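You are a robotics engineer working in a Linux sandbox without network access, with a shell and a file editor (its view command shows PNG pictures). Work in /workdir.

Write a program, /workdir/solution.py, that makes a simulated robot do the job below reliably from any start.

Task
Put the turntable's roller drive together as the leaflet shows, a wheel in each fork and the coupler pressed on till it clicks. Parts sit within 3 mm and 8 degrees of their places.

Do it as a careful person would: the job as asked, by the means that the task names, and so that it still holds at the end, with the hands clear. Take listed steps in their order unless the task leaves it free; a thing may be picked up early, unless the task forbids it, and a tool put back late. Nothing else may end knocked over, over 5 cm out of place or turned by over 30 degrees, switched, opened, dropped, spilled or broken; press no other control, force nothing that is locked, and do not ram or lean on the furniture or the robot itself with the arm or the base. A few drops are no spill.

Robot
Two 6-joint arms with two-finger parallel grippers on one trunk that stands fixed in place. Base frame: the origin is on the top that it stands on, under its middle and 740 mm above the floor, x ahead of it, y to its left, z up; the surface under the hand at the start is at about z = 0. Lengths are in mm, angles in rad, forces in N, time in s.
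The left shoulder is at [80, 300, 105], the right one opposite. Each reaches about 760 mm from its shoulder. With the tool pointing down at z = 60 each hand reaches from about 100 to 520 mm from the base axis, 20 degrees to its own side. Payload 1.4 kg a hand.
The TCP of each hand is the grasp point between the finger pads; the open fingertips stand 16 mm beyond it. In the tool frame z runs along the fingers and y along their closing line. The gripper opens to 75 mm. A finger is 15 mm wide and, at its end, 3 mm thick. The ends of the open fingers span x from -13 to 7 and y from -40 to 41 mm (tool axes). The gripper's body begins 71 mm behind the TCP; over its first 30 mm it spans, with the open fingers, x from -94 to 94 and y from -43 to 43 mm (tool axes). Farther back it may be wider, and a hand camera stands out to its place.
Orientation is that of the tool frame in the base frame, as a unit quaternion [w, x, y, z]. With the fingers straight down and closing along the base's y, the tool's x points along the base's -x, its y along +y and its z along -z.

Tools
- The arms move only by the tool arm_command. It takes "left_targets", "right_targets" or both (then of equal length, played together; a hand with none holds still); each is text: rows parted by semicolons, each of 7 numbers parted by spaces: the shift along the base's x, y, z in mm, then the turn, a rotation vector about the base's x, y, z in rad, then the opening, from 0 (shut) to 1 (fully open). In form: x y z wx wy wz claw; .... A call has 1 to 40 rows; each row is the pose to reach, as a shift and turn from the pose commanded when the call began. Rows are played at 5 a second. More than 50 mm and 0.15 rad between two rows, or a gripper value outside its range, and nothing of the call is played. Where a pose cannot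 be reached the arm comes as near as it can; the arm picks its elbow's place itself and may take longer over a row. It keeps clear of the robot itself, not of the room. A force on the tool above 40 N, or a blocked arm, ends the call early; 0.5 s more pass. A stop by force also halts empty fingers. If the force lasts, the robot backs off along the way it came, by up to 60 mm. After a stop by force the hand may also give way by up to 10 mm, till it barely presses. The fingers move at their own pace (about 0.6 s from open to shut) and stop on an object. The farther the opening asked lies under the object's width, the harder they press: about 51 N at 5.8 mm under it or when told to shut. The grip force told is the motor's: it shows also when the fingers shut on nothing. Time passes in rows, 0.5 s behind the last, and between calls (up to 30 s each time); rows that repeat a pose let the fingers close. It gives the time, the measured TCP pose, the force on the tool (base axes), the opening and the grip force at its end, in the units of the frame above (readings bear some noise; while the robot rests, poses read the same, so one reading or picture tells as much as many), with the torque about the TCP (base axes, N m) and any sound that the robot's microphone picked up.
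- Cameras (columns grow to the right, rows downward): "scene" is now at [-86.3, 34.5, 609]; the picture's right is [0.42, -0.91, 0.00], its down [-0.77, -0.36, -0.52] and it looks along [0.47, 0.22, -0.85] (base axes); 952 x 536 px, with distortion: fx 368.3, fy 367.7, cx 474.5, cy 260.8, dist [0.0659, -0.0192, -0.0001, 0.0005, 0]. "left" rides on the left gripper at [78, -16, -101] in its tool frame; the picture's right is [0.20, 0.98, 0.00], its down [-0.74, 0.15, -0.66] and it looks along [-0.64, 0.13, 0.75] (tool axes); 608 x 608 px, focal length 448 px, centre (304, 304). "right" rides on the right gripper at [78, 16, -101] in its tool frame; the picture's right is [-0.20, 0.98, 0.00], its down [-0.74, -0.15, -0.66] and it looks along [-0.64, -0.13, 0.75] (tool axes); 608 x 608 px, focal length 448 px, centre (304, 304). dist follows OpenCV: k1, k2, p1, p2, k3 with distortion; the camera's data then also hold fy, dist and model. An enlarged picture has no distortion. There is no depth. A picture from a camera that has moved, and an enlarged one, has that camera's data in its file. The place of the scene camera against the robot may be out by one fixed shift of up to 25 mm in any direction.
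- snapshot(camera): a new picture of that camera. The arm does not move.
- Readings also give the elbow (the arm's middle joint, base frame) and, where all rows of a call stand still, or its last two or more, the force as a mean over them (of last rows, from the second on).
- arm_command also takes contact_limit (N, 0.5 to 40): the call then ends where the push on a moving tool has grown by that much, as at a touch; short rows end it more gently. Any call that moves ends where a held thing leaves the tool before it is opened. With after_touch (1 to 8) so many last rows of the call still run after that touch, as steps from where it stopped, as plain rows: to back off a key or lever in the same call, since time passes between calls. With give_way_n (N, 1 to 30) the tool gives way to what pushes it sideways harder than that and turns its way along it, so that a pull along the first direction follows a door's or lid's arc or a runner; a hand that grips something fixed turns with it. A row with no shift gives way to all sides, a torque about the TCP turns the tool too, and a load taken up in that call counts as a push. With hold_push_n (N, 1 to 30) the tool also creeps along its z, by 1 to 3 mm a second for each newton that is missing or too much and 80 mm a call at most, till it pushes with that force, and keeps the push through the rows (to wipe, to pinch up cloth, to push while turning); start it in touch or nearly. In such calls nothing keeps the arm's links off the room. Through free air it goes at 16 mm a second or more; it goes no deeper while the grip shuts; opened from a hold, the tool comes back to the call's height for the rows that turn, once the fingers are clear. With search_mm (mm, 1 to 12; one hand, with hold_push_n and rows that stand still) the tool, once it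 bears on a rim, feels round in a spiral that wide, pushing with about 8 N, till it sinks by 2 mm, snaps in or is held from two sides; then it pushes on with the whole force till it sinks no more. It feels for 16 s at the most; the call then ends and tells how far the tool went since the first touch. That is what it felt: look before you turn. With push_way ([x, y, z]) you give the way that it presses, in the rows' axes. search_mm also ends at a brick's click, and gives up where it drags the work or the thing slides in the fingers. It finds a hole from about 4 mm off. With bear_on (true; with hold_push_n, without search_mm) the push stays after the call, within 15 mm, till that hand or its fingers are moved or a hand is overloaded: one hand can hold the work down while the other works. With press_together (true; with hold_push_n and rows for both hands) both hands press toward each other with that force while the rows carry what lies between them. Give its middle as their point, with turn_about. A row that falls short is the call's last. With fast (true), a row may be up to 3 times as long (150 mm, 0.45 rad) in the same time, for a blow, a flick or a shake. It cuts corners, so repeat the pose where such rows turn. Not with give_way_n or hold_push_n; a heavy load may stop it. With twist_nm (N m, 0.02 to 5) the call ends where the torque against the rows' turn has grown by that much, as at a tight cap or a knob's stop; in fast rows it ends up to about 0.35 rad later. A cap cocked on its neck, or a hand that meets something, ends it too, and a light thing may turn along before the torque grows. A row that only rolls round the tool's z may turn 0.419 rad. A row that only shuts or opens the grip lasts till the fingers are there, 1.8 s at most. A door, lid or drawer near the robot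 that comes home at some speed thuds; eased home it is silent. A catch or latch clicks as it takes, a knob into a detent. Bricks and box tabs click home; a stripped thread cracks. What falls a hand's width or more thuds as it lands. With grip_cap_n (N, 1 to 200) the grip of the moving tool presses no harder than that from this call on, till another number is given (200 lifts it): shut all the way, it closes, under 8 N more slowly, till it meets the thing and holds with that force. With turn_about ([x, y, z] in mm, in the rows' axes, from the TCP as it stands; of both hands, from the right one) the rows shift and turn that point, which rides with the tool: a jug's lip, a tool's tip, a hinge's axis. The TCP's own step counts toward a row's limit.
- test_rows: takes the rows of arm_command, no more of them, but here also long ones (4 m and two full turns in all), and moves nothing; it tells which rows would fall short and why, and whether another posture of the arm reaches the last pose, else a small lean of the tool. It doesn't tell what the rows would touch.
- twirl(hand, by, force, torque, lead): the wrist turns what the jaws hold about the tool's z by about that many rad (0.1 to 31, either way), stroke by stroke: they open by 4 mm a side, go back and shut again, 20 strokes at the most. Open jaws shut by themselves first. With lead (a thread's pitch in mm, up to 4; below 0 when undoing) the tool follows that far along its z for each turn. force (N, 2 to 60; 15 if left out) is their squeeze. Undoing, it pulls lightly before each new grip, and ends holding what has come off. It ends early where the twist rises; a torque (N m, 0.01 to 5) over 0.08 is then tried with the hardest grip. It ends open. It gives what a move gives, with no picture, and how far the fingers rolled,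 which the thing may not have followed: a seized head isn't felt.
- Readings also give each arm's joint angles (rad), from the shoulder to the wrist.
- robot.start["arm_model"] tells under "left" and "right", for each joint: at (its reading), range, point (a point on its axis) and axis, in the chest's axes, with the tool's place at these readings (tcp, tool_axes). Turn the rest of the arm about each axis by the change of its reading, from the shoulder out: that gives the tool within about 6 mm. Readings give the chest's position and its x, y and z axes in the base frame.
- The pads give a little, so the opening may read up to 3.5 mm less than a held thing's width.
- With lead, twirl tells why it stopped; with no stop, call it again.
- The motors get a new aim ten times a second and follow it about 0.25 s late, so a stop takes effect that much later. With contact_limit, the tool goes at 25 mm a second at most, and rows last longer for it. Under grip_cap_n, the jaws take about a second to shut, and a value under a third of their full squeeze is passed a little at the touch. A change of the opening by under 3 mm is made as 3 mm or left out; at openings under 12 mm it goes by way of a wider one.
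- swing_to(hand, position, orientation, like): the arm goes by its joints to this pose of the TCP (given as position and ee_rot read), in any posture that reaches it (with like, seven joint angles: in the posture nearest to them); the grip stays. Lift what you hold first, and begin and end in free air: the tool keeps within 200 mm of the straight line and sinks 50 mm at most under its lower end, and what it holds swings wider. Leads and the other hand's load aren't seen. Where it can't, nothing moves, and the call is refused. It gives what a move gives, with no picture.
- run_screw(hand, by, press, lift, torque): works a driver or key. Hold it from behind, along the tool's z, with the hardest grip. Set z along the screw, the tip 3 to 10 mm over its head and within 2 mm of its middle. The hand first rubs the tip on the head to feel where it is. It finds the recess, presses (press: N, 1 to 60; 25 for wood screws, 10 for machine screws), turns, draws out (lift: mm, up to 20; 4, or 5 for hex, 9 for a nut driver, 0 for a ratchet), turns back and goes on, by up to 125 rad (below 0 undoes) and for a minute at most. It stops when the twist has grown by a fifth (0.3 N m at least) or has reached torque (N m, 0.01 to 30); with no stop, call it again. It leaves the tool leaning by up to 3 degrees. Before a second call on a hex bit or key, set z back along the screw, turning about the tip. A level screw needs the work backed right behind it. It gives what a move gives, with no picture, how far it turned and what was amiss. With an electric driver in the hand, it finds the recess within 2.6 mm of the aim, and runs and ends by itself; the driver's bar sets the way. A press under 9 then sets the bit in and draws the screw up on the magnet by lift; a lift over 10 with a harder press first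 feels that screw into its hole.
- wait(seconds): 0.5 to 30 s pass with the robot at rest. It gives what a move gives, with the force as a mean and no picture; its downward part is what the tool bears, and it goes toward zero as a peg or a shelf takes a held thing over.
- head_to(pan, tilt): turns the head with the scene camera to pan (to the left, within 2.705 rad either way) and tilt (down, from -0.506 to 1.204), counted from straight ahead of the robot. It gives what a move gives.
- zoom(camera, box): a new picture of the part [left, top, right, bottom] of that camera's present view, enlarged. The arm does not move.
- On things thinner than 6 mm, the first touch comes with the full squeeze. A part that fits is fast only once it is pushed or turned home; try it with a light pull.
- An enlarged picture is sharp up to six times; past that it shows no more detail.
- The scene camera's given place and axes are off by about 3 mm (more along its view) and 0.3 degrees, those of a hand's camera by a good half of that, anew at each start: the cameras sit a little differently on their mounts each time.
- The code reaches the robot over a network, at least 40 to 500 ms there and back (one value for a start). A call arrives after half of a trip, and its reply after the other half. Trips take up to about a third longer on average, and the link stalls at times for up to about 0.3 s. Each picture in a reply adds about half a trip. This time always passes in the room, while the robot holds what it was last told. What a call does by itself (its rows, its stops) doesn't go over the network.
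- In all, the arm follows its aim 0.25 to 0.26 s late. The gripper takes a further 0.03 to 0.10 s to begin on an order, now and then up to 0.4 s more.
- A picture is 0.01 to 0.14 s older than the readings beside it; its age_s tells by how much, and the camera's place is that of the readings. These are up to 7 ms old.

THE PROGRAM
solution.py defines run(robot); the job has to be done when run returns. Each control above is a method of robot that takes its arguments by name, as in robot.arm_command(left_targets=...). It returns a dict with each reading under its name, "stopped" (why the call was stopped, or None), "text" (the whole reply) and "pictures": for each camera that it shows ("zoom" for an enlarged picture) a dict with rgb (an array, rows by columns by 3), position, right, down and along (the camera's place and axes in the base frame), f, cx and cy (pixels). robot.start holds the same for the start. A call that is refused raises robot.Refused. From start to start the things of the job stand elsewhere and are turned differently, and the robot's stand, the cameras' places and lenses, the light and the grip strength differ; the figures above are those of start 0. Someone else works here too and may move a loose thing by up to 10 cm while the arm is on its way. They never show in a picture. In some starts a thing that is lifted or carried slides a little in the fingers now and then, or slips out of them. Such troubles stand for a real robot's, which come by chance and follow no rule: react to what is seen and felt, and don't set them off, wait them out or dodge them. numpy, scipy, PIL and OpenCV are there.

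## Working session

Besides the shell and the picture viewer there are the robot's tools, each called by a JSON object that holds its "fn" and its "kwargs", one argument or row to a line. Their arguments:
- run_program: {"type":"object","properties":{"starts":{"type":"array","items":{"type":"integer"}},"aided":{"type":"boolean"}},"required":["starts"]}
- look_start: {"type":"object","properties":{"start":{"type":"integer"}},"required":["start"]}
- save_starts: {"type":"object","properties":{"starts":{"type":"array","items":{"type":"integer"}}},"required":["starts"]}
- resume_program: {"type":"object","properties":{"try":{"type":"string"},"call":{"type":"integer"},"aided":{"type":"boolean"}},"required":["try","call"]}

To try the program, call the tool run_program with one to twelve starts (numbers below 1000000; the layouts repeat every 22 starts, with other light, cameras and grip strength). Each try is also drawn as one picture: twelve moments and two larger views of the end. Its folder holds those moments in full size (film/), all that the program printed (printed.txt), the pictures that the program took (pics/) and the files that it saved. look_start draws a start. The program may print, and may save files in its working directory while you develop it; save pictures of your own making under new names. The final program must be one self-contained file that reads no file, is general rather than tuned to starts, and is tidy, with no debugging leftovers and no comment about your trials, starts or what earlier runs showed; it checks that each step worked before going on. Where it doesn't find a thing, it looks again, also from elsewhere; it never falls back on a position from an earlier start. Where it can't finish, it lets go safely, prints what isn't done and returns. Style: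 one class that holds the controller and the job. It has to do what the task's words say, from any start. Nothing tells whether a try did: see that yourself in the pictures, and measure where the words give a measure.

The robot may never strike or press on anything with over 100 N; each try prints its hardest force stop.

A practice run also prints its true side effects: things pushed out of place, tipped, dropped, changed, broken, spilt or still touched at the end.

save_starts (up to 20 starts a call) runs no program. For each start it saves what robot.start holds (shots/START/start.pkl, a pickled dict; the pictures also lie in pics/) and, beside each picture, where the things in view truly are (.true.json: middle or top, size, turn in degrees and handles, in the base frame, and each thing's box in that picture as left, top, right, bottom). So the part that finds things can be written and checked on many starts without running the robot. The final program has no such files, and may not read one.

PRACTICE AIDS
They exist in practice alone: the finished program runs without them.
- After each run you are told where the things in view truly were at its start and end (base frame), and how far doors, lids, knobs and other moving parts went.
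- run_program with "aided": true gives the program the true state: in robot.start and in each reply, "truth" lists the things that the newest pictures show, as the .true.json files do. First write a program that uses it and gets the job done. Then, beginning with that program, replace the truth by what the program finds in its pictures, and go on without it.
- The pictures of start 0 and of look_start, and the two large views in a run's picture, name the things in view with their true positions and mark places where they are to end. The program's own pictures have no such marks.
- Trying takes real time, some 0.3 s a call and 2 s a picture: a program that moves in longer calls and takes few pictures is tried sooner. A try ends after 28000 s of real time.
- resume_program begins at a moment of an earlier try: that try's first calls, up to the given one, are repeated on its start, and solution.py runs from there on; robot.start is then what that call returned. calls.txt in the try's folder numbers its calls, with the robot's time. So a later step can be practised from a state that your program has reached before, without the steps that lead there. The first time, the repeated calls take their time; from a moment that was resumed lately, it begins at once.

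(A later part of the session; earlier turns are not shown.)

```bash
cd /workdir && for s in 6602 6624; do echo "=========== $s"; grep -vE "   fit" runs/052_start$s/log.txt | grep -B26 -A12 "something is in the way" | cut -c1-220; done
```

```text
=========== 6602
[354 506s] SEATED wheel 2 guide h1.1
[354 506s] withdraw
[354 506s] fetch coupler 
[354 506s] find coupler
[354 506s] park left 15
[356 509s]    TRUTH pli[265, -218, 30]73/0 gui[253, -229, 42]134/0 whe[208, -273, 45]43/54 whe[246, -140, 45]103/2 cou[95, -428, 9]-171/0
[358 511s]    TRUTH pli[265, -218, 30]73/0 gui[253, -229, 42]134/0 whe[208, -273, 45]43/54 whe[246, -140, 45]103/2
[360 514s]    TRUTH pli[265, -218, 30]73/0 gui[253, -229, 42]134/0 whe[208, -273, 45]43/54 whe[246, -140, 45]103/2 cou[95, -428, 9]-171/0
[361 514s]    REC coupler 0.74 [  85. -421.    5.]
[361 514s] park left
[361 514s]    bother left inf
[361 514s]    bother right 139.6
[361 514s] pick right coupler  
[362 519s] grip right 47 -> 46.7 0.2
[363 519s]    NOT ALLOWED 32 36 [-1.3   0.09  2.35  1.08  1.58 -0.08]
[365 527s]    follow r [  82.59 -419.6    59.74] err [-1.05 -0.38  0.57] dq [ 1. -6.  1.  0.  5. -5.] F [0.2, -0.2, 0.6] w 46.7
[365 527s]    visit right lean 28 q [-1.22  0.1   2.15  1.38  1.65 -0.16]
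[366 527s]    TRUTH pli[265, -218, 30]73/0 gui[253, -229, 42]134/0 whe[208, -273, 45]43/54 whe[246, -140, 45]103/2 cou[95, -428, 9]-171/0
[367 527s]    REC coupler 0.97 [  90. -425.    4.]
[369 532s]    follow r [  88.5  -425.17   61.81] err [-1.08 -0.19  0.41] dq [ 1. -9.  3. -3.  5. -7.] F [0.3, -0.3, 1.1] w 46.7
[369 532s]    visit right lean 36 q [-1.3   0.27  2.04  1.46  1.61  0.  ]
[369 532s] descend right  
[370 532s]    AIM [34.23 -3.89 46.21] [-1.37 -1.29  0.59]
[371 534s]    follow r [  87.96 -424.24   26.66] err [-1.47 -0.22  0.46] dq [-4. -3.  1.  1.  4. -6.] F [0.1, -1.0, 0.6] w 46.7
[372 534s]    AIM [13.75 -3.16 16.68] [-0.64 -1.61  0.18]
[373 536s]    follow r [  88.53 -424.34   11.53] err [-1.11 -0.15  6.65] dq [ -5. -24.  -4.  21.  -0. -10.] F [-2.6, -0.2, 9.4] w 46.6
[373 536s] !! TROUBLE in descend something is in the way of the right hand
[373 536s] withdraw
[374 537s]    follow r [  88.49 -423.95   61.06] err [-0.04  0.39 -0.47] dq [-4. -4.  4. -4. -3.  1.] F [0.1, 0.0, -1.4] w 46.7
[374 537s] fetch coupler 
[374 537s] find coupler
[375 537s]    TRUTH pli[265, -218, 30]73/0 gui[253, -229, 42]134/0 whe[208, -273, 45]43/54 whe[246, -140, 45]103/2 cou[95, -428, 9]-171/0
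[376 537s]    REC coupler 0.81 [  90. -424.    8.]
[376 537s] park left
[376 537s]    bother left inf
[376 537s]    bother right 75.3
[376 537s] pick right coupler  
[377 540s] grip right 47 -> 46.7 0.1
[378 540s]    NOT ALLOWED 30 36 [-1.04 -0.02  2.4   1.02  1.67 -0.33]
=========== 6624
[195 271s] park left 15
[197 273s]    TRUTH pli[265, -218, 30]73/0 gui[253, -229, 42]133/0 whe[248, -140, 45]103/5 whe[206, -273, 45]42/8 cou[95, -428, 9]-171/0
[199 276s]    TRUTH pli[265, -218, 30]73/0 gui[253, -229, 42]133/0 whe[248, -140, 45]103/5 whe[206, -273, 45]42/8
[201 278s]    TRUTH pli[265, -218, 30]73/0 gui[253, -229, 42]133/0 whe[248, -140, 45]103/5 whe[206, -273, 45]42/8 cou[95, -428, 9]-171/0
[202 278s]    REC coupler 0.73 [  91. -421.    9.]
[202 278s] park left
[202 278s]    bother left inf
[202 278s]    bother right 85.8
[202 278s] pick right coupler  
[203 284s] grip right 47 -> 47.0 0.0
[204 284s]    NOT ALLOWED 29 36 [-1.1  -0.11  2.39  1.08  1.63 -0.4 ]
[206 293s]    follow r [  91.   -421.56   59.37] err [ 0.01  0.45 -0.04] dq [ 6. -3.  2. -1.  3. -1.] F [-0.5, -0.9, 0.9] w 47.0
[206 293s]    visit right lean 21 q [-1.29  0.01  2.17  1.33  1.57 -0.09]
[207 293s]    TRUTH pli[265, -218, 30]73/0 gui[253, -229, 42]133/0 whe[248, -140, 45]103/5 whe[206, -273, 45]42/8 cou[95, -428, 9]-171/0
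[208 293s]    REC coupler 0.82 [  90. -427.    4.]
[210 300s]    follow r [  89.53 -428.32   61.13] err [-0.38 -1.65 -0.24] dq [ 1.  2. -5. -1.  3. -4.] F [0.6, 0.0, 0.3] w 47.0
[210 300s]    visit right lean 35 q [-1.38  0.26  2.03  1.45  1.55  0.02]
[211 300s]    TRUTH pli[265, -218, 30]73/0 gui[253, -229, 42]133/0 whe[248, -140, 45]103/5 whe[206, -273, 45]42/8 cou[95, -428, 9]-171/0
[212 300s]    REC coupler 1.00 [  89. -426.    4.]
[214 306s]    follow r [  88.92 -427.08   60.55] err [ 0.23 -1.13 -1.46] dq [ 2.  6. -1. -5.  1. -1.] F [-0.6, -2.0, -0.7] w 47.0
[214 306s]    visit right lean 28 q [-1.33  0.15  2.09  1.4   1.6   0.1 ]
[214 306s] descend right  
[215 306s]    AIM [28.94 -4.83 48.52] [-3.   -0.19  0.29]
[216 308s]    follow r [  89.05 -426.36   25.14] err [-0.74  0.27 -0.71] dq [-4.  4.  1. -2.  1. -2.] F [0.2, 1.3, 0.8] w 47.0
[217 308s]    AIM [10.89 -2.22 17.85] [ 0.61 -0.83  0.52]
[218 309s]    follow r [  88.55 -426.5    10.27] err [-0.97 -0.01  6.14] dq [ -0. -11. -11.  27.   3.  -7.] F [-1.3, -3.7, 8.7] w 46.7
[218 309s] !! TROUBLE in descend something is in the way of the right hand
[218 309s] withdraw
[219 311s]    follow r [  88.93 -426.55   59.69] err [ 0.38 -0.06 -0.57] dq [ 0.  4. -1. -1. -2.  0.] F [-0.5, -0.3, -1.3] w 47.0
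[219 311s] fetch coupler 
[219 311s] find coupler
[220 311s]    TRUTH pli[265, -218, 30]73/0 gui[253, -229, 42]133/0 whe[248, -140, 45]103/5 whe[206, -273, 45]42/8 cou[95, -428, 9]-171/0
[221 311s]    REC coupler 0.86 [  89. -426.    7.]
[221 311s] park left
[221 311s]    bother left inf
[221 311s]    bother right 67.9
[221 311s] pick right coupler  
[222 314s] grip right 47 -> 47.0 0.0
[224 318s]    follow r [  89.35 -425.91   58.26] err [-0.07  0.27 -0.14] dq [ -1. -10.   6.  -4.  -2.  -5.] F [-0.2, -0.9, 0.2] w 47.0
```

```bash
cd /workdir && ls && ls dev && diff -r src dev/src_045 | head -200
```

```text
__pycache__
dev
pics
runs
shots
solution.py
src
start0
__pycache__
a.png
b.png
cat.py
col.py
deck.py
deck2.py
drift.py
ed.py
env
final_026.py
final_034.py
final_045.py
fing.py
fric.py
geo.py
geo2.py
geo3.py
hooks.py
j.py
job.py
job_041.py
job_tmp.py
kin.py
last.py
lg.sh
lib0.py
lint.py
measure.py
mk.sh
off.py
pics.py
rep.py
resume.txt
ring3.pkl
s0.png
s1.png
scn.py
self.pkl
sheet0.png
sheet1.png
shift.py
src_022
src_024
src_027
src_034
src_041
src_045
sum.sh
t_125.py
t_125b.py
t_125c.py
t_125d.py
t_125e.py
t_br.py
t_c2.py
t_c3.py
t_c4.py
t_chk.py
t_cmp.py
t_col.py
t_cou.py
t_fuzz.py
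t_fv.py
t_fv2.py
t_fv3.py
t_g.py
t_g2.py
t_g3.py
t_ik.py
t_ik2.py
t_ik3.py
t_mv.py
t_near.py
t_new.py
t_pk.py
t_pl.py
t_plan.py
t_pr.py
t_pr2.py
t_pr3.py
t_pr4.py
t_pr5.py
t_rec.py
t_rec2.py
t_rt.py
t_scene.py
t_sd.py
t_self.py
t_self2.py
t_self3.py
t_self4.py
t_touch.py
t_v.py
t_w.py
tab.py
tau.py
vis.py
w.png
diff -r src/c_arms.py dev/src_045/c_arms.py
117,124d116
< def camera_room(arm, postures):
<     """How far the robot reckons the hand's camera to be from the upper arm. It refuses less than about 68 mm."""
<     frames = links(arm, postures - arm.bias)
<     camera = (inv(frames[1]) @ frames[-1] @ arm.tool @ arm.eye)[..., :3, 3]
<     upper_arm = arm.points[1] + np.outer(np.linspace(0, 0.15, 4), arm.points[2] - arm.points[1])
<     return norm(camera[..., None, :] - upper_arm, axis=-1).min(-1)
< 
< 
126,130c118,121
<     """Points along the fingers' edges and the ribs at their backs, in the tool's frame."""
<     sides = [np.linspace(piece[-8:-4], piece[-4:], 4).reshape(-1, 3) for piece in fingers(opening)]
<     ribs = [(np.linspace((-29.3, near, -10.8), (-94, far, -54), 9) + (0, opening / 2, 0)) * (1, side, 1)
<             for near, far in ((0.6, 3.1), (7.25, 24)) for side in (1, -1)]
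<     return np.unique(np.vstack(fingers(opening) + sides + ribs).round(2), axis=0)
---
>     """Points along the fingers' edges, in the tool's frame."""
>     corners = np.vstack(fingers(opening))
>     return np.unique(np.vstack([corners] + [piece[-4:] * share + piece[-8:-4] * (1 - share)
>                                             for piece in fingers(opening) for share in (0.33, 0.67)]), axis=0)
diff -r src/d_control.py dev/src_045/d_control.py
141c141
<         margins = 16 if passing else np.interp(tips[:, 2], (-35, -10, 10), (18, 7, 2))
---
>         margins = 16 if passing else np.interp(tips[:, 2], (-30, 10), (12, 2))
157c157
<             cost += 2 * short_above[fine] + (84 - camera_room(arm, low)).clip(0) ** 2 / 5
---
>             cost += 2 * short_above[fine]
210c210
<         around = shift([0, 0, 4, -4, 0, 0], [0, 0, 0, 0, 4, -4], [hover / 2, hover / 4, -2, -2, -2, -2])
---
>         around = shift([0, 0, 2, -2, 0, 0], [0, 0, 0, 0, 2, -2], [hover / 2, hover / 4, -2, -2, -2, -2])
diff -r src/f_job.py dev/src_045/f_job.py
51d50
<             too_high = 0
53,54c52
<                 mark = shift(z=height) @ goal
<                 if miss_of(arm, mark, leeway) < 1 + attempt / 8:
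---
>                 if miss_of(arm, shift(z=height) @ goal, leeway) < 1 + attempt / 8:
56,59c54
<                 too_high += (tool_of(arm) - mark)[2, 3] > 3.5
<                 if too_high > 4 or attempt == 9:
<                     raise RuntimeError("the hand does not come to its mark")
<                 self.reach(arm, mark, leeway)
---
>                 self.reach(arm, shift(z=height) @ goal, leeway)
60a56,57
>             else:
>                 raise RuntimeError("the hand does not come to its mark")
```

```bash
cd /workdir && cat dev/mk.sh && cat dev/env && cat dev/sum.sh && wc -l src/* dev/final_045.py
```

```text
#!/bin/bash
# builds dev/job.py from the parts; with "dev" adds the logging hooks to solution.py
cd /workdir; cat src/[a-f]_*.py > dev/job.py
if [ "$1" = dev ]; then cat dev/job.py dev/hooks.py > solution.py; elif [ "$1" = final ]; then cp dev/job.py solution.py; fi
#!/bin/bash
# sum.sh NNN : short summary of each try of that run
for d in /workdir/runs/$1_*; do echo "== $(basename $d)"; grep -E "TROUBLE|NOT ALLOWED|REFUSED|REPLY|SINKS.*False|PRESSED False|Error|END|set_down|pick right.*XXX" $d/log.txt | grep -v "heard: snap" | cut -c1-170; echo "   seated: $(grep -c SEATED $d/log.txt) looks: $(grep -c look_at $d/log.txt) eases: $(grep -c ' ease ' $d/log.txt) last: $(grep TRUTH $d/log.txt | tail -1 | cut -c1-200)"; done
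   165 src/a_geometry.py
   263 src/b_vision.py
   166 src/c_arms.py
   228 src/d_control.py
   183 src/e_seeing.py
   350 src/f_job.py
  1343 dev/final_045.py
  2698 total
```

```bash
cd /workdir && cat src/a_geometry.py src/c_arms.py src/d_control.py
```

```text
"""Puts the turntable's roller drive together: guide over the boss, a wheel in each fork, coupler on the shaft.

The scene camera finds the parts. Every grasp and every insertion is then steered by the hand's own camera,
which measures the held part and its place from the same spot, by fitting their outlines to its pictures.
Lengths are in mm, forces in N; a pose is a 4x4 matrix, in the base frame unless its name says otherwise.
"""
import re
from contextlib import suppress
from itertools import product
from types import SimpleNamespace as Record

import cv2
import numpy as np
from numpy.linalg import inv, norm
from scipy.spatial.transform import Rotation


# ---------------------------------------------------------------- poses

def frame(rotation, at=(0, 0, 0)):
    """The pose, or stack of poses, with this rotation matrix and origin."""
    rotation, at = np.asarray(rotation, float), np.asarray(at, float)
    pose = np.zeros(np.broadcast_shapes(rotation.shape[:-2], at.shape[:-1]) + (4, 4))
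    pose[..., :3, :3], pose[..., :3, 3], pose[..., 3, 3] = rotation, at, 1
    return pose


def shift(x=0, y=0, z=0):
    return frame(np.eye(3), np.stack(np.broadcast_arrays(x, y, z), -1))


def turn(axis, degrees):
    """A turn, or a stack of turns, about "x", "y" or "z"."""
    vector = np.multiply.outer(np.radians(degrees), np.eye(3)["xyz".index(axis)])
    return frame(Rotation.from_rotvec(vector).as_matrix())


def carry(pose, points):
    return points @ np.swapaxes(pose[..., :3, :3], -1, -2) + pose[..., None, :3, 3]


def difference(goal, pose):
    """The shift and the rotation vector that take `pose` to `goal`."""
    rotation = goal[..., :3, :3] @ np.swapaxes(pose[..., :3, :3], -1, -2)
    return np.concatenate([goal[..., :3, 3] - pose[..., :3, 3], Rotation.from_matrix(rotation).as_rotvec()], -1)


def moved(pose, step):
    """The pose after a shift and a turn about its own origin."""
    return frame(Rotation.from_rotvec(step[3:]).as_matrix() @ pose[:3, :3], pose[:3, 3] + step[:3])


def pairs(first, second):
    """Every pose of the first stack followed by every pose of the second."""
    return (np.reshape(first, (-1, 1, 4, 4)) @ second).reshape(-1, 4, 4)


def angle(cosine):
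    return np.degrees(np.arccos(np.clip(cosine, -1, 1)))


def heading(pose):
    return np.degrees(np.arctan2(pose[1, 0], pose[0, 0]))


# ---------------------------------------------------------------- shapes, each a list of convex solids

def block(xs, ys, zs):
    return np.array(list(product(xs, ys, zs)), float)


def lathe(*profile, sides=40):
    """The solid that the (radius, height) points sweep round z."""
    around = np.arange(sides) * 2 * np.pi / sides
    return np.vstack([np.c_[r * np.cos(around), r * np.sin(around), np.full(sides, z)] for r, z in profile])


def placed(poses, solids):
    return [carry(pose, solid) for pose in np.reshape(poses, (-1, 4, 4)) for solid in solids]


def guide_arm():
    solids = [block((18, 72), (-5.8, 5.8), (2.1, 7.05))]
    solids += [block((70.55, 89.35), (side * 10.8, side * 13.45), (2.1, 4.2)) for side in (1, -1)]
    for bar in ((70.55, 73.85), (86.05, 89.35)):
        solids.append(block(bar, (-10.4, 10.4), (2.1, 7.8)))
        prong = np.vstack([block(bar, (2.65, 6.85), (7, 12.25)), block(bar, (4.25, 6.85), (14.7,))])
        solids += [prong, prong * (1, -1, 1)]
    return solids


def fingers(opening):
    """Both fingers, in the tool's frame."""
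    sections = [np.array([[back, inner, z], [front, inner, z], [ridge, outer, z], [.6 * back + .1 * ridge, outer, z]])
                for z, back, front, ridge, inner, outer in
                ((16, -5.8, 6.3, 4.75, 0, 2.5), (15, -7.4, 7, 5.45, 0, 3), (-10.8, -29.3, 8.5, 5.9, .6, 7.25),
                 (-45, -60, 11, 8.4, 3.1, 19.1), (-70, -65, 13, 5.1, 3.1, 30.4))]
    return [(np.vstack(sections[a:b]) + (0, opening / 2, 0)) * (1, side, 1)
            for side in (1, -1) for a, b in ((0, 3), (2, 4), (3, 5))]


THIRDS = turn("z", [0, 120, 240])
DOWN = turn("y", 180)
FORKS = THIRDS @ shift(79.95, 0, -2)    # where the wheels sit, in the guide's frame
FLOOR = 34                          # the floor of the plinth's dish, over the table
FORK_TOP = 8.6                      # over that floor; fingers that went lower would drag the guide round as they open
PINCH = shift(0.5, 0, 11.5)         # where a held part's origin lies, in the tool's frame
FINGERTIP = shift(z=16)
LOBE = np.vstack([block((0,), (-2.5, 2.5), (10, 17.8)), block((15,), (-4.8, 4.8), (10, 17.8))])
STUB = lathe((2.25, 5.3), (2.25, 10.25), (1.95, 10.55), sides=16)

# A kind of thing: `skin` lists its solids by tone, `blob` gives the radii of its core and of the ring of
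# background round it, `enough` and `hint` the support at which it counts as seen or is worth a closer look,
# `rests` the ways in which it can lie (the usual one first), `likeness` the turns that leave it the same,
# and `stages` the heights and leeways at which it is lined up over its seat.
# A part's origin is where the fingers pinch it.
GUIDE = Record(
    name="roller guide", width=39.9, squeeze=25, axis="z", tone="brown", blob=(19, 34), enough=0.6, hint=0.2,
    reach=90, tip_floor=9.5, spread=(0.5, 0.3, 0.3), likeness=THIRDS,
    stages=((32, (3, 3, 3)), (19, (1.2, 1.2, 2))),
    skin=[("brown", placed(shift(z=-13), [lathe((19.85, 0), (19.85, 15.45), (19.35, 15.95))]
                          + placed(THIRDS, guide_arm())))],
    rests=[turn("z", np.arange(0, 120, 5))])
WHEEL = Record(
    name="wheel", width=22, squeeze=25, axis="x", tone="black", blob=(7, 22), enough=0.6, hint=0.45,
    reach=12, tip_floor=2.5, spread=(1.2, 90, 2), likeness=turn("z", [0, 180]),
    stages=((26, (2.5, 2.5, 3)), (16.5, (0.45, 1.2, 1.6))),
    skin=[("black", placed(turn("y", 90), [lathe((10, -5.32), (11, -4.32), (11, 4.32), (10, 5.32))])),
          ("cream", placed(turn("y", 90), [STUB])), ("cream", placed(turn("y", -90), [STUB]))],
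    rests=[turn("z", np.arange(0, 180, 20)), turn("z", np.arange(0, 360, 30)) @ turn("y", 56)])
COUPLER = Record(
    name="coupler", width=34, squeeze=45, axis="z", tone="yellow", blob=(13, 30), enough=0.45, hint=0.3,
    reach=18, tip_floor=2, spread=(1.2, 2, 2), likeness=THIRDS,
    stages=((22, (2.5, 2.5, 3)), (12.5, (0.55, 0.55, 1.6))),
    skin=[("gold", placed(shift(z=-7), [lathe((16.7, 0), (17, .3), (17, 10.7), (16.7, 11))]
                          + placed(THIRDS, [LOBE]))),
          ("relief", placed(shift(z=-7) @ THIRDS, [LOBE[1::2] * (1.015, 1.05, 0.985)]))],
    rests=[turn("z", np.arange(0, 120, 15)), turn("z", np.arange(0, 120, 15)) @ DOWN,
           *np.split(pairs(turn("z", np.arange(0, 360, 18)) @ turn("y", 90), turn("z", np.arange(0, 120, 15))), 4)])
PLINTH = Record(
    name="plinth",
    skin=[("inside", [lathe((75, 0), sides=120)]), ("track", [lathe((85, -.01), sides=120)]),
          ("white", [block(np.linspace(-115, 115, 12), np.linspace(-115, 115, 12), (2, 4.8))])])
LEAFLET = Record(
    name="leaflet",
    skin=[("white", [np.vstack([block((x,), np.linspace(-210, 210, 9), (z,))
                                for x, z in zip(np.linspace(0, 152, 6), np.linspace(0, 263, 6))]),
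                     block((0, 192), np.linspace(-210, 210, 9), (0,))])])


def solids_of(kind):
    return [solid for _, solids in kind.skin for solid in solids]


def underside(kind, pose):
    """The height of the thing's lowest point."""
    return carry(pose, np.vstack(solids_of(kind)))[..., 2].min(-1)


def squared(wheel, up):
    """The same wheel, spun about its axle till its z points as nearly along `up` as it can."""
    axle = wheel[:3, 0]
    across = np.cross(up, axle) / norm(np.cross(up, axle))
    return frame(np.c_[axle, across, np.cross(axle, across)], wheel[:3, 3])


# ---------------------------------------------------------------- arms

JOINTS = [0, 1, 3, 4, 5, 6]
FRICTION_LAG = np.array([4.5, 10, 9, 9.5, 9, 6]) / 1000        # rad, by which a moving joint trails its command
TREMOR = FRICTION_LAG * (1, 1, -1, 1, 1, 1)
USUAL_TRIM = np.array([0, -0.004, 0, 0, 0, 0])
STRAIGHTEST_ELBOW = 0.55
FULL_OPENING = 75
HOVER = 50

# Obstacles are upright boxes: a pose, the half sizes, and a radius by which the box grows sideways.
MAST = [(shift(z=40), (0, 0, 40), 62), (shift(z=90), (0, 0, 17), 40), (turn("y", -8), (0, 0, 650), 22)]
ARM_BASES = [(shift(60, y), *size) for y in (300, -300) for size in (((0, 0, 115), 48), ((17, 100, 48), 19))]


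def make_arm(start, side):
    """An arm's kinematics and its state.

    A posture is its joint readings plus their estimated errors, `bias`; `trim` is added to commands against sag.
    `shunned` lists postures that the robot would not take, or in which something went wrong."""
    model, picture = start["arm_model"][side], start["pictures"][side]
    axes, chest = np.array(model["axis"])[JOINTS], np.array(start["chest position"])
    tool = frame(Rotation.from_quat(np.roll(start[side + "_ee_rot"], -1)).as_matrix(), start[side + "_position"])
    limits = np.array(model["range"])[JOINTS].T
    limits[0, 2] = STRAIGHTEST_ELBOW
    return Record(side=side, axes=axes / norm(axes, axis=1)[:, None], points=np.array(model["point"])[JOINTS] + chest,
                  zero=np.array(model["at"])[JOINTS], limits=limits, shunned=np.zeros((0, 6)),
                  tool=frame(Rotation.from_matrix(np.transpose(model["tool_axes"])).as_matrix(), model["tcp"] + chest),
                  outward=1 if side == "left" else -1, eye=inv(tool) @ camera_pose(picture), calibrated=False,
                  bias=np.zeros(6), trim=USUAL_TRIM, doubt=np.eye(6) * np.radians(1.5) ** 2,
                  reading=None, command=None, push=0, width=FULL_OPENING, opening=FULL_OPENING, load=None)


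def camera_pose(picture):
    axes = np.transpose([picture["right"], picture["down"], picture["along"]])
    return frame(Rotation.from_matrix(axes).as_matrix(), picture["position"])


def links(arm, postures):
    """How each link has moved from where the arm's model has it."""
    frames = [np.eye(4)]
    for axis, point, change in zip(arm.axes, arm.points, np.transpose(postures - arm.zero)):
        rotation = Rotation.from_rotvec(np.multiply.outer(change, axis)).as_matrix()
        frames.append(frames[-1] @ frame(rotation, point - rotation @ point))
    return frames[1:]


def posture_of(arm):
    return arm.reading + arm.bias


def tool_of(arm, postures=None):
    return links(arm, posture_of(arm) if postures is None else postures)[-1] @ arm.tool


def jacobian(arm, frames, point):
    """The shift and turn of a point that rides with the tool, for a turn of each joint."""
    columns = []
    for link, axis, pivot in zip(frames, arm.axes, arm.points):
        axis = link[..., :3, :3] @ axis
        columns.append(np.concatenate([np.cross(axis, point - carry(link, pivot[None])[..., 0, :]), axis], -1))
    return np.stack(columns, -1)


def joint_step(slopes, miss, least, most):
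    """The joints' turns that best make up for a miss. Where one meets its bound, the others take over."""
    step, free = np.zeros_like(miss), np.ones(miss.shape, bool)
    damping = np.multiply.outer(10 + 100 * norm(miss, axis=1), np.eye(6))
    for _ in range(4):
        back = np.swapaxes(slopes * free[:, None], 1, 2)
        rest = miss[..., None] - slopes @ (step * ~free)[..., None]
        wish = np.linalg.solve(back @ np.swapaxes(back, 1, 2) + damping, back @ rest)[..., 0] + step * ~free
        step = np.clip(wish, least, most)
        free &= step == wish
    return step / np.maximum(1, np.abs(step).max(1, keepdims=True) / 0.5)


def solve(arm, tools, postures=None):
    """Postures for a stack of tool poses, and by how much each falls short (a degree counts as 3.5 mm)."""
    low, high = arm.limits + arm.bias + [[0.03], [-0.03]]
    if postures is None:
        out = carry(tools, np.array([[-44.0, 0, 0]]))[:, 0] - arm.points[0]
        bearing = np.arctan2(out[:, 1], out[:, 0])
        roll = (np.arctan2(-tools[:, 0, 1], tools[:, 1, 1]) - bearing + np.pi) % (2 * np.pi) - np.pi
        postures = np.c_[-bearing * arm.outward, np.tile([0.5, 1.5, 1.1, 1.57], (len(tools), 1)), roll * arm.outward]
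    postures, scale = np.clip(postures, low, high), np.r_[1, 1, 1, 200, 200, 200]
    for count in range(15):
        frames = links(arm, postures)
        now = frames[-1] @ arm.tool
        miss = difference(tools, now) * scale
        if count == 14 or np.all(np.abs(miss) < 0.02):
            break
        slopes = jacobian(arm, frames, now[:, :3, 3]) * scale[:, None]
        postures = postures + joint_step(slopes, miss, low - postures, high - postures)
    return postures, norm(miss, axis=1)


def miss_of(arm, goal, leeway):
    """How far the pinch is from its goal, in units of the leeway along the tool's axes."""
    pinch = tool_of(arm) @ PINCH
    miss = difference(goal @ PINCH, pinch)
    return np.hypot(norm(miss[:3] @ pinch[:3, :3] / leeway), norm(miss[3:]) / 0.06)


def arm_spheres(arm, postures):
    """Spheres that cover the gripper's body, its camera, the wrist and the forearm: centres and radii."""
    frames = links(arm, postures)
    hand = np.array([(x, y, -86, 26) for x in (-72, -44, -16) for y in (-24, 24)]
                    + [(-44, 0, -125, 33), (-44, 0, -165, 33), (30, 0, -108, 14), (*arm.eye[:3, 3], 19)])
    forearm = arm.points[2] + np.outer([0.2, 0.45, 0.7, 1], arm.points[3] - arm.points[2])
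    centres = [carry(frames[5] @ arm.tool, hand[:, :3]), carry(frames[3], arm.points[4:5] + 20 * arm.axes[4]),
               carry(frames[2], forearm)]
    return np.concatenate(centres, -2), np.r_[hand[:, 3], 42, 70, 60, 50, 42]


def camera_room(arm, postures):
    """How far the robot reckons the hand's camera to be from the upper arm. It refuses less than about 68 mm."""
    frames = links(arm, postures - arm.bias)
    camera = (inv(frames[1]) @ frames[-1] @ arm.tool @ arm.eye)[..., :3, 3]
    upper_arm = arm.points[1] + np.outer(np.linspace(0, 0.15, 4), arm.points[2] - arm.points[1])
    return norm(camera[..., None, :] - upper_arm, axis=-1).min(-1)


def finger_points(opening):
    """Points along the fingers' edges and the ribs at their backs, in the tool's frame."""
    sides = [np.linspace(piece[-8:-4], piece[-4:], 4).reshape(-1, 3) for piece in fingers(opening)]
    ribs = [(np.linspace((-29.3, near, -10.8), (-94, far, -54), 9) + (0, opening / 2, 0)) * (1, side, 1)
            for near, far in ((0.6, 3.1), (7.25, 24)) for side in (1, -1)]
    return np.unique(np.vstack(fingers(opening) + sides + ribs).round(2), axis=0)


def gaps(points, obstacles):
    """Each point's distance from the nearest obstacle."""
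    nearest = np.inf
    for pose, half, radius in obstacles:
        beyond = np.maximum(np.abs((points - pose[:3, 3]) @ pose[:3, :3]) - half, 0)
        sideways = np.maximum(np.hypot(beyond[..., 0], beyond[..., 1]) - radius, 0)
        nearest = np.minimum(nearest, np.hypot(sideways, beyond[..., 2]))
    return nearest


def pinched(kind, held):
    """A part's pose in the tool's frame, in its usual form: a wheel is spun till its z lies between the pads."""
    if kind is WHEEL:
        return squared(held, np.cross((0, 1, 0), held[:3, 0]) * np.copysign(1, held[0, 0]))
    return held


def skew(kind, held):
    """By how many degrees a part, posed in the tool's frame, is turned from the way in which it is best held.

    A wheel's twist between the pads counts double."""
    if kind is WHEEL:
        return np.hypot(90 - angle(held[..., 2, 0]), 2 * (90 - angle(held[..., 1, 0])))
    return angle(-held[..., 2, 2])


def nearness(postures, others):
    """For each posture, how many of the others lie close to it."""
    return np.exp(-(((postures[..., None, :] - others) / (0.2, 0.2, 0.2, 0.2, 0.2, 0.4)) ** 2).sum(-1)).sum(-1)


def lean(tools):
    return angle(-tools[..., 2, 2])


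STEPS = [(GUIDE, 0), (WHEEL, 0), (WHEEL, 1), (WHEEL, 2), (COUPLER, 0)]
MOST_SKEW = 17
MOST_PUSH = 31
MOST_SETBACKS = 11                  # in one step


class Assembler:
    """The controller and the job. A step that goes wrong raises RuntimeError and is tried afresh."""

    def __init__(self, robot):
        self.robot = robot
        self.arms = [make_arm(robot.start, side) for side in ("left", "right")]
        self.main = self.arms[0]
        self.white = {camera: white_of(camera, picture) for camera, picture in robot.start["pictures"].items()}
        self.scene_error = np.eye(4)
        self.plinth = self.leaflet = None
        self.guide = shift(z=13)            # the seated guide's pose in the plinth's frame
        self.seated = set()                 # the steps whose parts were seen in their places
        self.bare = np.zeros(TABLE_GRID.shape[:2], np.uint8)    # where the last search saw bare table
        self.hints = []                     # places that are worth a closer look, each with its support
        self.sightings = []                 # where the scene camera has reported the part of the present step
        self.clicked = self.unsure = False
        self.setbacks = 0
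        self.read(robot.start)

    # ------------------------------------------------------------ moving

    def read(self, reply):
        for arm in self.arms:
            arm.reading = np.array(reply[arm.side + "_joint angles"])[JOINTS]
            arm.width, arm.push = reply[arm.side + "_grip_width"], reply[arm.side + "_wrist_force"][2]
        for sound in re.findall("snap|click|pop", str(reply.get("heard"))):
            self.clicked = sound != "pop"

    def rows_for(self, arm, steps):
        text = "; ".join(" ".join(f"{value:.5f}" for value in (*step, arm.opening / FULL_OPENING)) for step in steps)
        return {arm.side + "_targets": text}

    def steps_to(self, arm, commands):
        """Rows count from the last command. When that is not known, a swing on the spot sets it anew."""
        if arm.command is None:
            here, arm.command = tool_of(arm, arm.reading), arm.reading
            with suppress(self.robot.Refused):
                self.read(self.robot.swing_to(
                    hand=arm.side, position=here[:3, 3].tolist(), like=np.insert(arm.reading, 2, 0).tolist(),
                    orientation=np.roll(Rotation.from_matrix(here[:3, :3]).as_quat(), 1).tolist()))
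        return difference(tool_of(arm, commands), tool_of(arm, arm.command))

    def send(self, arm, steps, end, **options):
        """Plays rows up to the command `end`, and checks that the arm got there with what it held."""
        reply = self.robot.arm_command(**self.rows_for(arm, steps), **options)
        self.read(reply)
        trouble = reply["stopped"] or ("out of reach" if "out of reach" in reply["text"] else None)
        arm.command = None if trouble else end
        if trouble:
            self.read(self.robot.wait(seconds=1))
        if arm.load and arm.width < arm.load.kind.width - 8:
            name, arm.load, arm.command = arm.load.kind.name, None, None
            raise RuntimeError(f"the {name} slipped out of the fingers")
        if trouble:
            raise RuntimeError(f"the {arm.side} arm was stopped: {trouble}")

    def drive(self, arm, postures):
        """Commands these postures, one a row."""
        for first in range(0, len(postures), 40):
            commands = postures[first:first + 40] - arm.bias + arm.trim
            self.send(arm, self.steps_to(arm, commands), commands[-1])

    def allowed(self, arm, postures):
        """Asks the robot how many of these postures it would take, before it keeps clear of itself."""
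        steps = self.steps_to(arm, postures - arm.bias + arm.trim)
        short = re.search(r"short: row (\d+)", self.robot.test_rows(**self.rows_for(arm, steps))["text"])
        return int(short[1]) - 1 if short else len(postures)

    def follow(self, arm, postures, pace=12):
        """Moves through the postures at `pace` mm a row. Each joint's command leads it by what friction holds back."""
        if arm.command is not None and np.abs(arm.command - arm.reading).max() > 0.08:
            arm.command = None          # the arm is held up far from its command, so that rows start afresh
        path = [posture_of(arm)]
        for posture in postures:
            step = difference(tool_of(arm, posture), tool_of(arm, path[-1]))
            rows = max(norm(step[:3]) / pace, norm(step[3:]) / 0.08, np.abs(posture - path[-1]).max() / 0.08)
            path += list(np.linspace(path[-1], posture, int(rows) + 2)[1:])
        self.drive(arm, path[1:] + np.clip(np.diff(path, axis=0) / 0.001, -1, 1) * FRICTION_LAG)

    def posture_for(self, arm, goal):
        postures, short = solve(arm, goal[None], posture_of(arm)[None])
        if short[0] > 10:
            raise RuntimeError(f"the {arm.side} arm cannot reach its goal")
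        return postures[0]

    def ease(self, arm, goal):
        """A slow, short move with a slight tremor that dies away, so that friction leaves no joint short of its aim.

        Returns what the joints still lack."""
        end = self.posture_for(arm, goal)
        rows = min(int(norm((goal - tool_of(arm))[:3, 3]) / 0.8) + 1, 29)
        path = np.vstack([np.linspace(posture_of(arm), end, rows + 1)[1:], np.tile(end, (11, 1))])
        tremor = np.outer(np.r_[np.ones(rows), np.linspace(1, 0.1, 10), 0] * (-1) ** np.arange(rows + 11), TREMOR)
        size = next((size for size in (2.8, 1.6) if self.allowed(arm, path + size * tremor) == len(path)), 1)
        self.drive(arm, path + size * tremor)
        return end - posture_of(arm)

    def reach(self, arm, goal, leeway):
        """A straight move through free air, eased in if the readings put the pinch outside the leeway of its goal."""
        if miss_of(arm, goal, (4, 4, 4)) > 1:
            self.follow(arm, [self.posture_for(arm, goal)])
        if arm.push > 8 and (tool_of(arm) - goal)[2, 3] > 4:
            raise RuntimeError(f"something is in the way of the {arm.side} hand")
        if miss_of(arm, goal, leeway) > 1:
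            lack = self.ease(arm, goal)
            arm.trim = np.clip(arm.trim + 0.5 * lack, -0.02, 0.02)

    def rise(self, arm, height):
        self.follow(arm, solve(arm, shift(z=[height]) @ tool_of(arm), posture_of(arm)[None])[0])

    def grip(self, arm, opening, **options):
        arm.opening = opening
        self.send(arm, np.zeros((2, 6)), arm.command, **options)

    # ------------------------------------------------------------ planning

    def crowding(self, arm, postures, opening, passing=False):
        """How near the arm comes to things in each posture: 0 with room to spare, 1 in touch."""
        tips = finger_points(opening)
        obstacles = MAST + ARM_BASES + [(shift(z=22 * passing - 500), (2000, 2000, 500), 0)]
        if self.plinth is not None:
            base = shift(*self.plinth[:2, 3]) @ turn("z", heading(self.plinth))
            obstacles += [(base, (115, 115, FLOOR), 0), (base, (0, 0, FLOOR + 25), 12)]
            obstacles += [(base, (0, 0, FLOOR + 22), 110), (base, (0, 0, FLOOR + 34), 20)] * passing
        if self.leaflet is not None:
            obstacles.append((self.leaflet @ turn("y", 30) @ shift(60, 0, 152), (65, 215, 157), 0))
        for other in self.arms:
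            if other is not arm:
                obstacles += [(shift(*centre), (0, 0, radius + 12), radius + 12)
                              for centre, radius in zip(*arm_spheres(other, posture_of(other)))]
        if arm.load and passing:
            tips = np.vstack([tips, carry(arm.load.held, np.vstack(solids_of(arm.load.kind))[::7])])
        centres, radii = arm_spheres(arm, postures)
        margins = 16 if passing else np.interp(tips[:, 2], (-35, -10, 10), (18, 7, 2))
        return np.maximum((1 - gaps(carry(tool_of(arm, postures), tips), obstacles) / margins).max(1),
                          (1 - (gaps(centres, obstacles) - radii) / 26).max(1)).clip(0)

    def rate(self, arm, tools, opening, hover=HOVER):
        """How awkward it is to come down on each tool pose (infinite if impossible), and the postures above them."""
        low, short = solve(arm, tools)
        high, short_above = solve(arm, shift(z=hover) @ tools, low)
        costs = np.full(len(tools), np.inf)
        fine = (short < 0.5) & (short_above < 10)
        if fine.any():
            low = low[fine]
            play = np.abs(low[:, None] - arm.bias - arm.limits).min((1, 2))
            crowd = self.crowding(arm, np.vstack([low, high[fine]]), opening).reshape(2, -1).max(0)
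            cost = lean(tools[fine]) ** 2 / 20 + 60 * crowd ** 2 + 200 * (0.2 - play).clip(0) + low[:, 5] ** 2
            cost += 40 * np.maximum(nearness(low, arm.shunned), nearness(high[fine], arm.shunned))
            cost += 2 * short_above[fine] + (84 - camera_room(arm, low)).clip(0) ** 2 / 5
            costs[fine] = np.where((crowd < 0.62) & (play > 0.06), cost, np.inf)
        return costs, high

    def routes(self, arm, goal):
        """Routes to a posture, which rise and draw the hand in by several amounts, and their costs."""
        ends = np.array([posture_of(arm), goal])
        tools = tool_of(arm, ends)
        out = carry(tools, np.array([[-44.0, 0, -165]]))[:, 0] - arm.points[0]
        radii = norm(out[:, :2], axis=1)
        routes = []
        for extra, radius, rolls in product((0, 20, 45, 75), (1000, 320, 250, 200, 160), ((0, 1), (0, 0), (1, 1))):
            up = shift(z=np.maximum(tools[:, 2, 3], tools[:, 2, 3].min() + extra) - tools[:, 2, 3]) @ tools
            inward = np.minimum(radius / radii - 1, 0)
            routes.append(np.vstack([up, shift(*(out[:, :2] * inward[:, None]).T) @ up]))
        count = len(routes)
        vias = solve(arm, np.vstack(routes), np.tile(ends, (2 * count, 1)))[0].reshape(count, 4, 6)
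        vias[1::3, 3, 5], vias[2::3, 2, 5] = vias[1::3, 2, 5], vias[2::3, 3, 5]
        corners = np.concatenate([np.tile(ends, (count, 1, 1)), vias], 1)[:, [0, 2, 4, 5, 3, 1]]
        shares = np.r_[np.linspace(0, 1, 3)[1:], np.linspace(1, 2, 7)[1:], np.linspace(2, 3, 13)[1:],
                       np.linspace(3, 4, 7)[1:], np.linspace(4, 5, 3)[1:]]
        blend = np.array([np.interp(shares, range(6), row) for row in np.eye(6)]).T
        paths = (blend @ corners).reshape(-1, 6)
        poses = tool_of(arm, paths)
        poses[:, 2, 3] = (tool_of(arm, corners.reshape(-1, 6))[:, 2, 3].reshape(count, 6) @ blend.T).ravel()
        paths = solve(arm, poses, paths)[0].reshape(count, -1, 6)
        crowd = self.crowding(arm, paths[:, 1:-2].reshape(-1, 6), arm.width, passing=True).reshape(count, -1).max(1)
        length = np.abs(np.diff(corners, axis=1)) @ (1, 1, 1, 0.5, 0.5, 0.3)
        return paths, np.where(crowd < 0.85, length.sum(1) + 12 * crowd ** 2, np.inf)

    def travel(self, arm, goal, beyond=()):
        """Goes to a posture if the robot allows a route, and then the postures `beyond`; tells whether it did."""
        paths, costs = self.routes(arm, goal)
        costs += 4 * nearness(paths, arm.shunned).max(1)
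        while np.isfinite(costs).any():
            path = paths[np.argmin(costs)]
            taken = self.allowed(arm, np.vstack([path, *beyond]))
            if taken == len(path) + len(beyond):
                route = [posture_of(arm)]
                for posture in path:
                    if np.abs(posture - route[-1]).max() > 0.04:
                        route.append(posture)
                self.follow(arm, route[1:-1] + [goal], pace=18 if arm.load else 35)
                return True
            if taken >= len(path) - 1:
                break
            costs[nearness(paths, path[taken]).max(1) > 0.8] = np.inf
        return False

    def visit(self, arm, tools, hover=HOVER, extra=0):
        """Travels to above the least awkward of the tool poses that the robot would go down to; returns which it is."""
        costs, postures = self.rate(arm, tools, arm.width, hover)
        costs, lows = costs + extra, solve(arm, tools, postures)[0]
        around = shift([0, 0, 4, -4, 0, 0], [0, 0, 0, 0, 4, -4], [hover / 2, hover / 4, -2, -2, -2, -2])
        for _ in range(min(90, np.isfinite(costs).sum())):
            best = np.argmin(costs)
            lead = 1.3 * FRICTION_LAG * np.sign(lows[best] - postures[best])
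            beyond = solve(arm, around @ tools[best], np.tile(lows[best], (6, 1)))[0] + lead
            if self.travel(arm, postures[best], [*beyond, lows[best] + TREMOR, lows[best] - TREMOR] if hover else ()):
                return best
            arm.shunned = np.vstack([arm.shunned, lows[best]])
            costs += 40 * nearness(lows, lows[best])
            costs[best] = np.inf
        raise RuntimeError(f"the {arm.side} arm has no clear posture for its next step")

    def park(self, arm, bearing=15):
        """Draws the hand in, on a bearing in degrees that counts outward from straight ahead."""
        spot = shift(*arm.points[0, :2]) @ turn("z", [bearing * arm.outward]) @ shift(170, 0, 125)
        goal = solve(arm, spot @ DOWN)[0][0]
        if np.abs(goal - posture_of(arm)).max() > 0.1 and not self.travel(arm, goal):
            raise RuntimeError(f"the {arm.side} arm has no clear way back")
```

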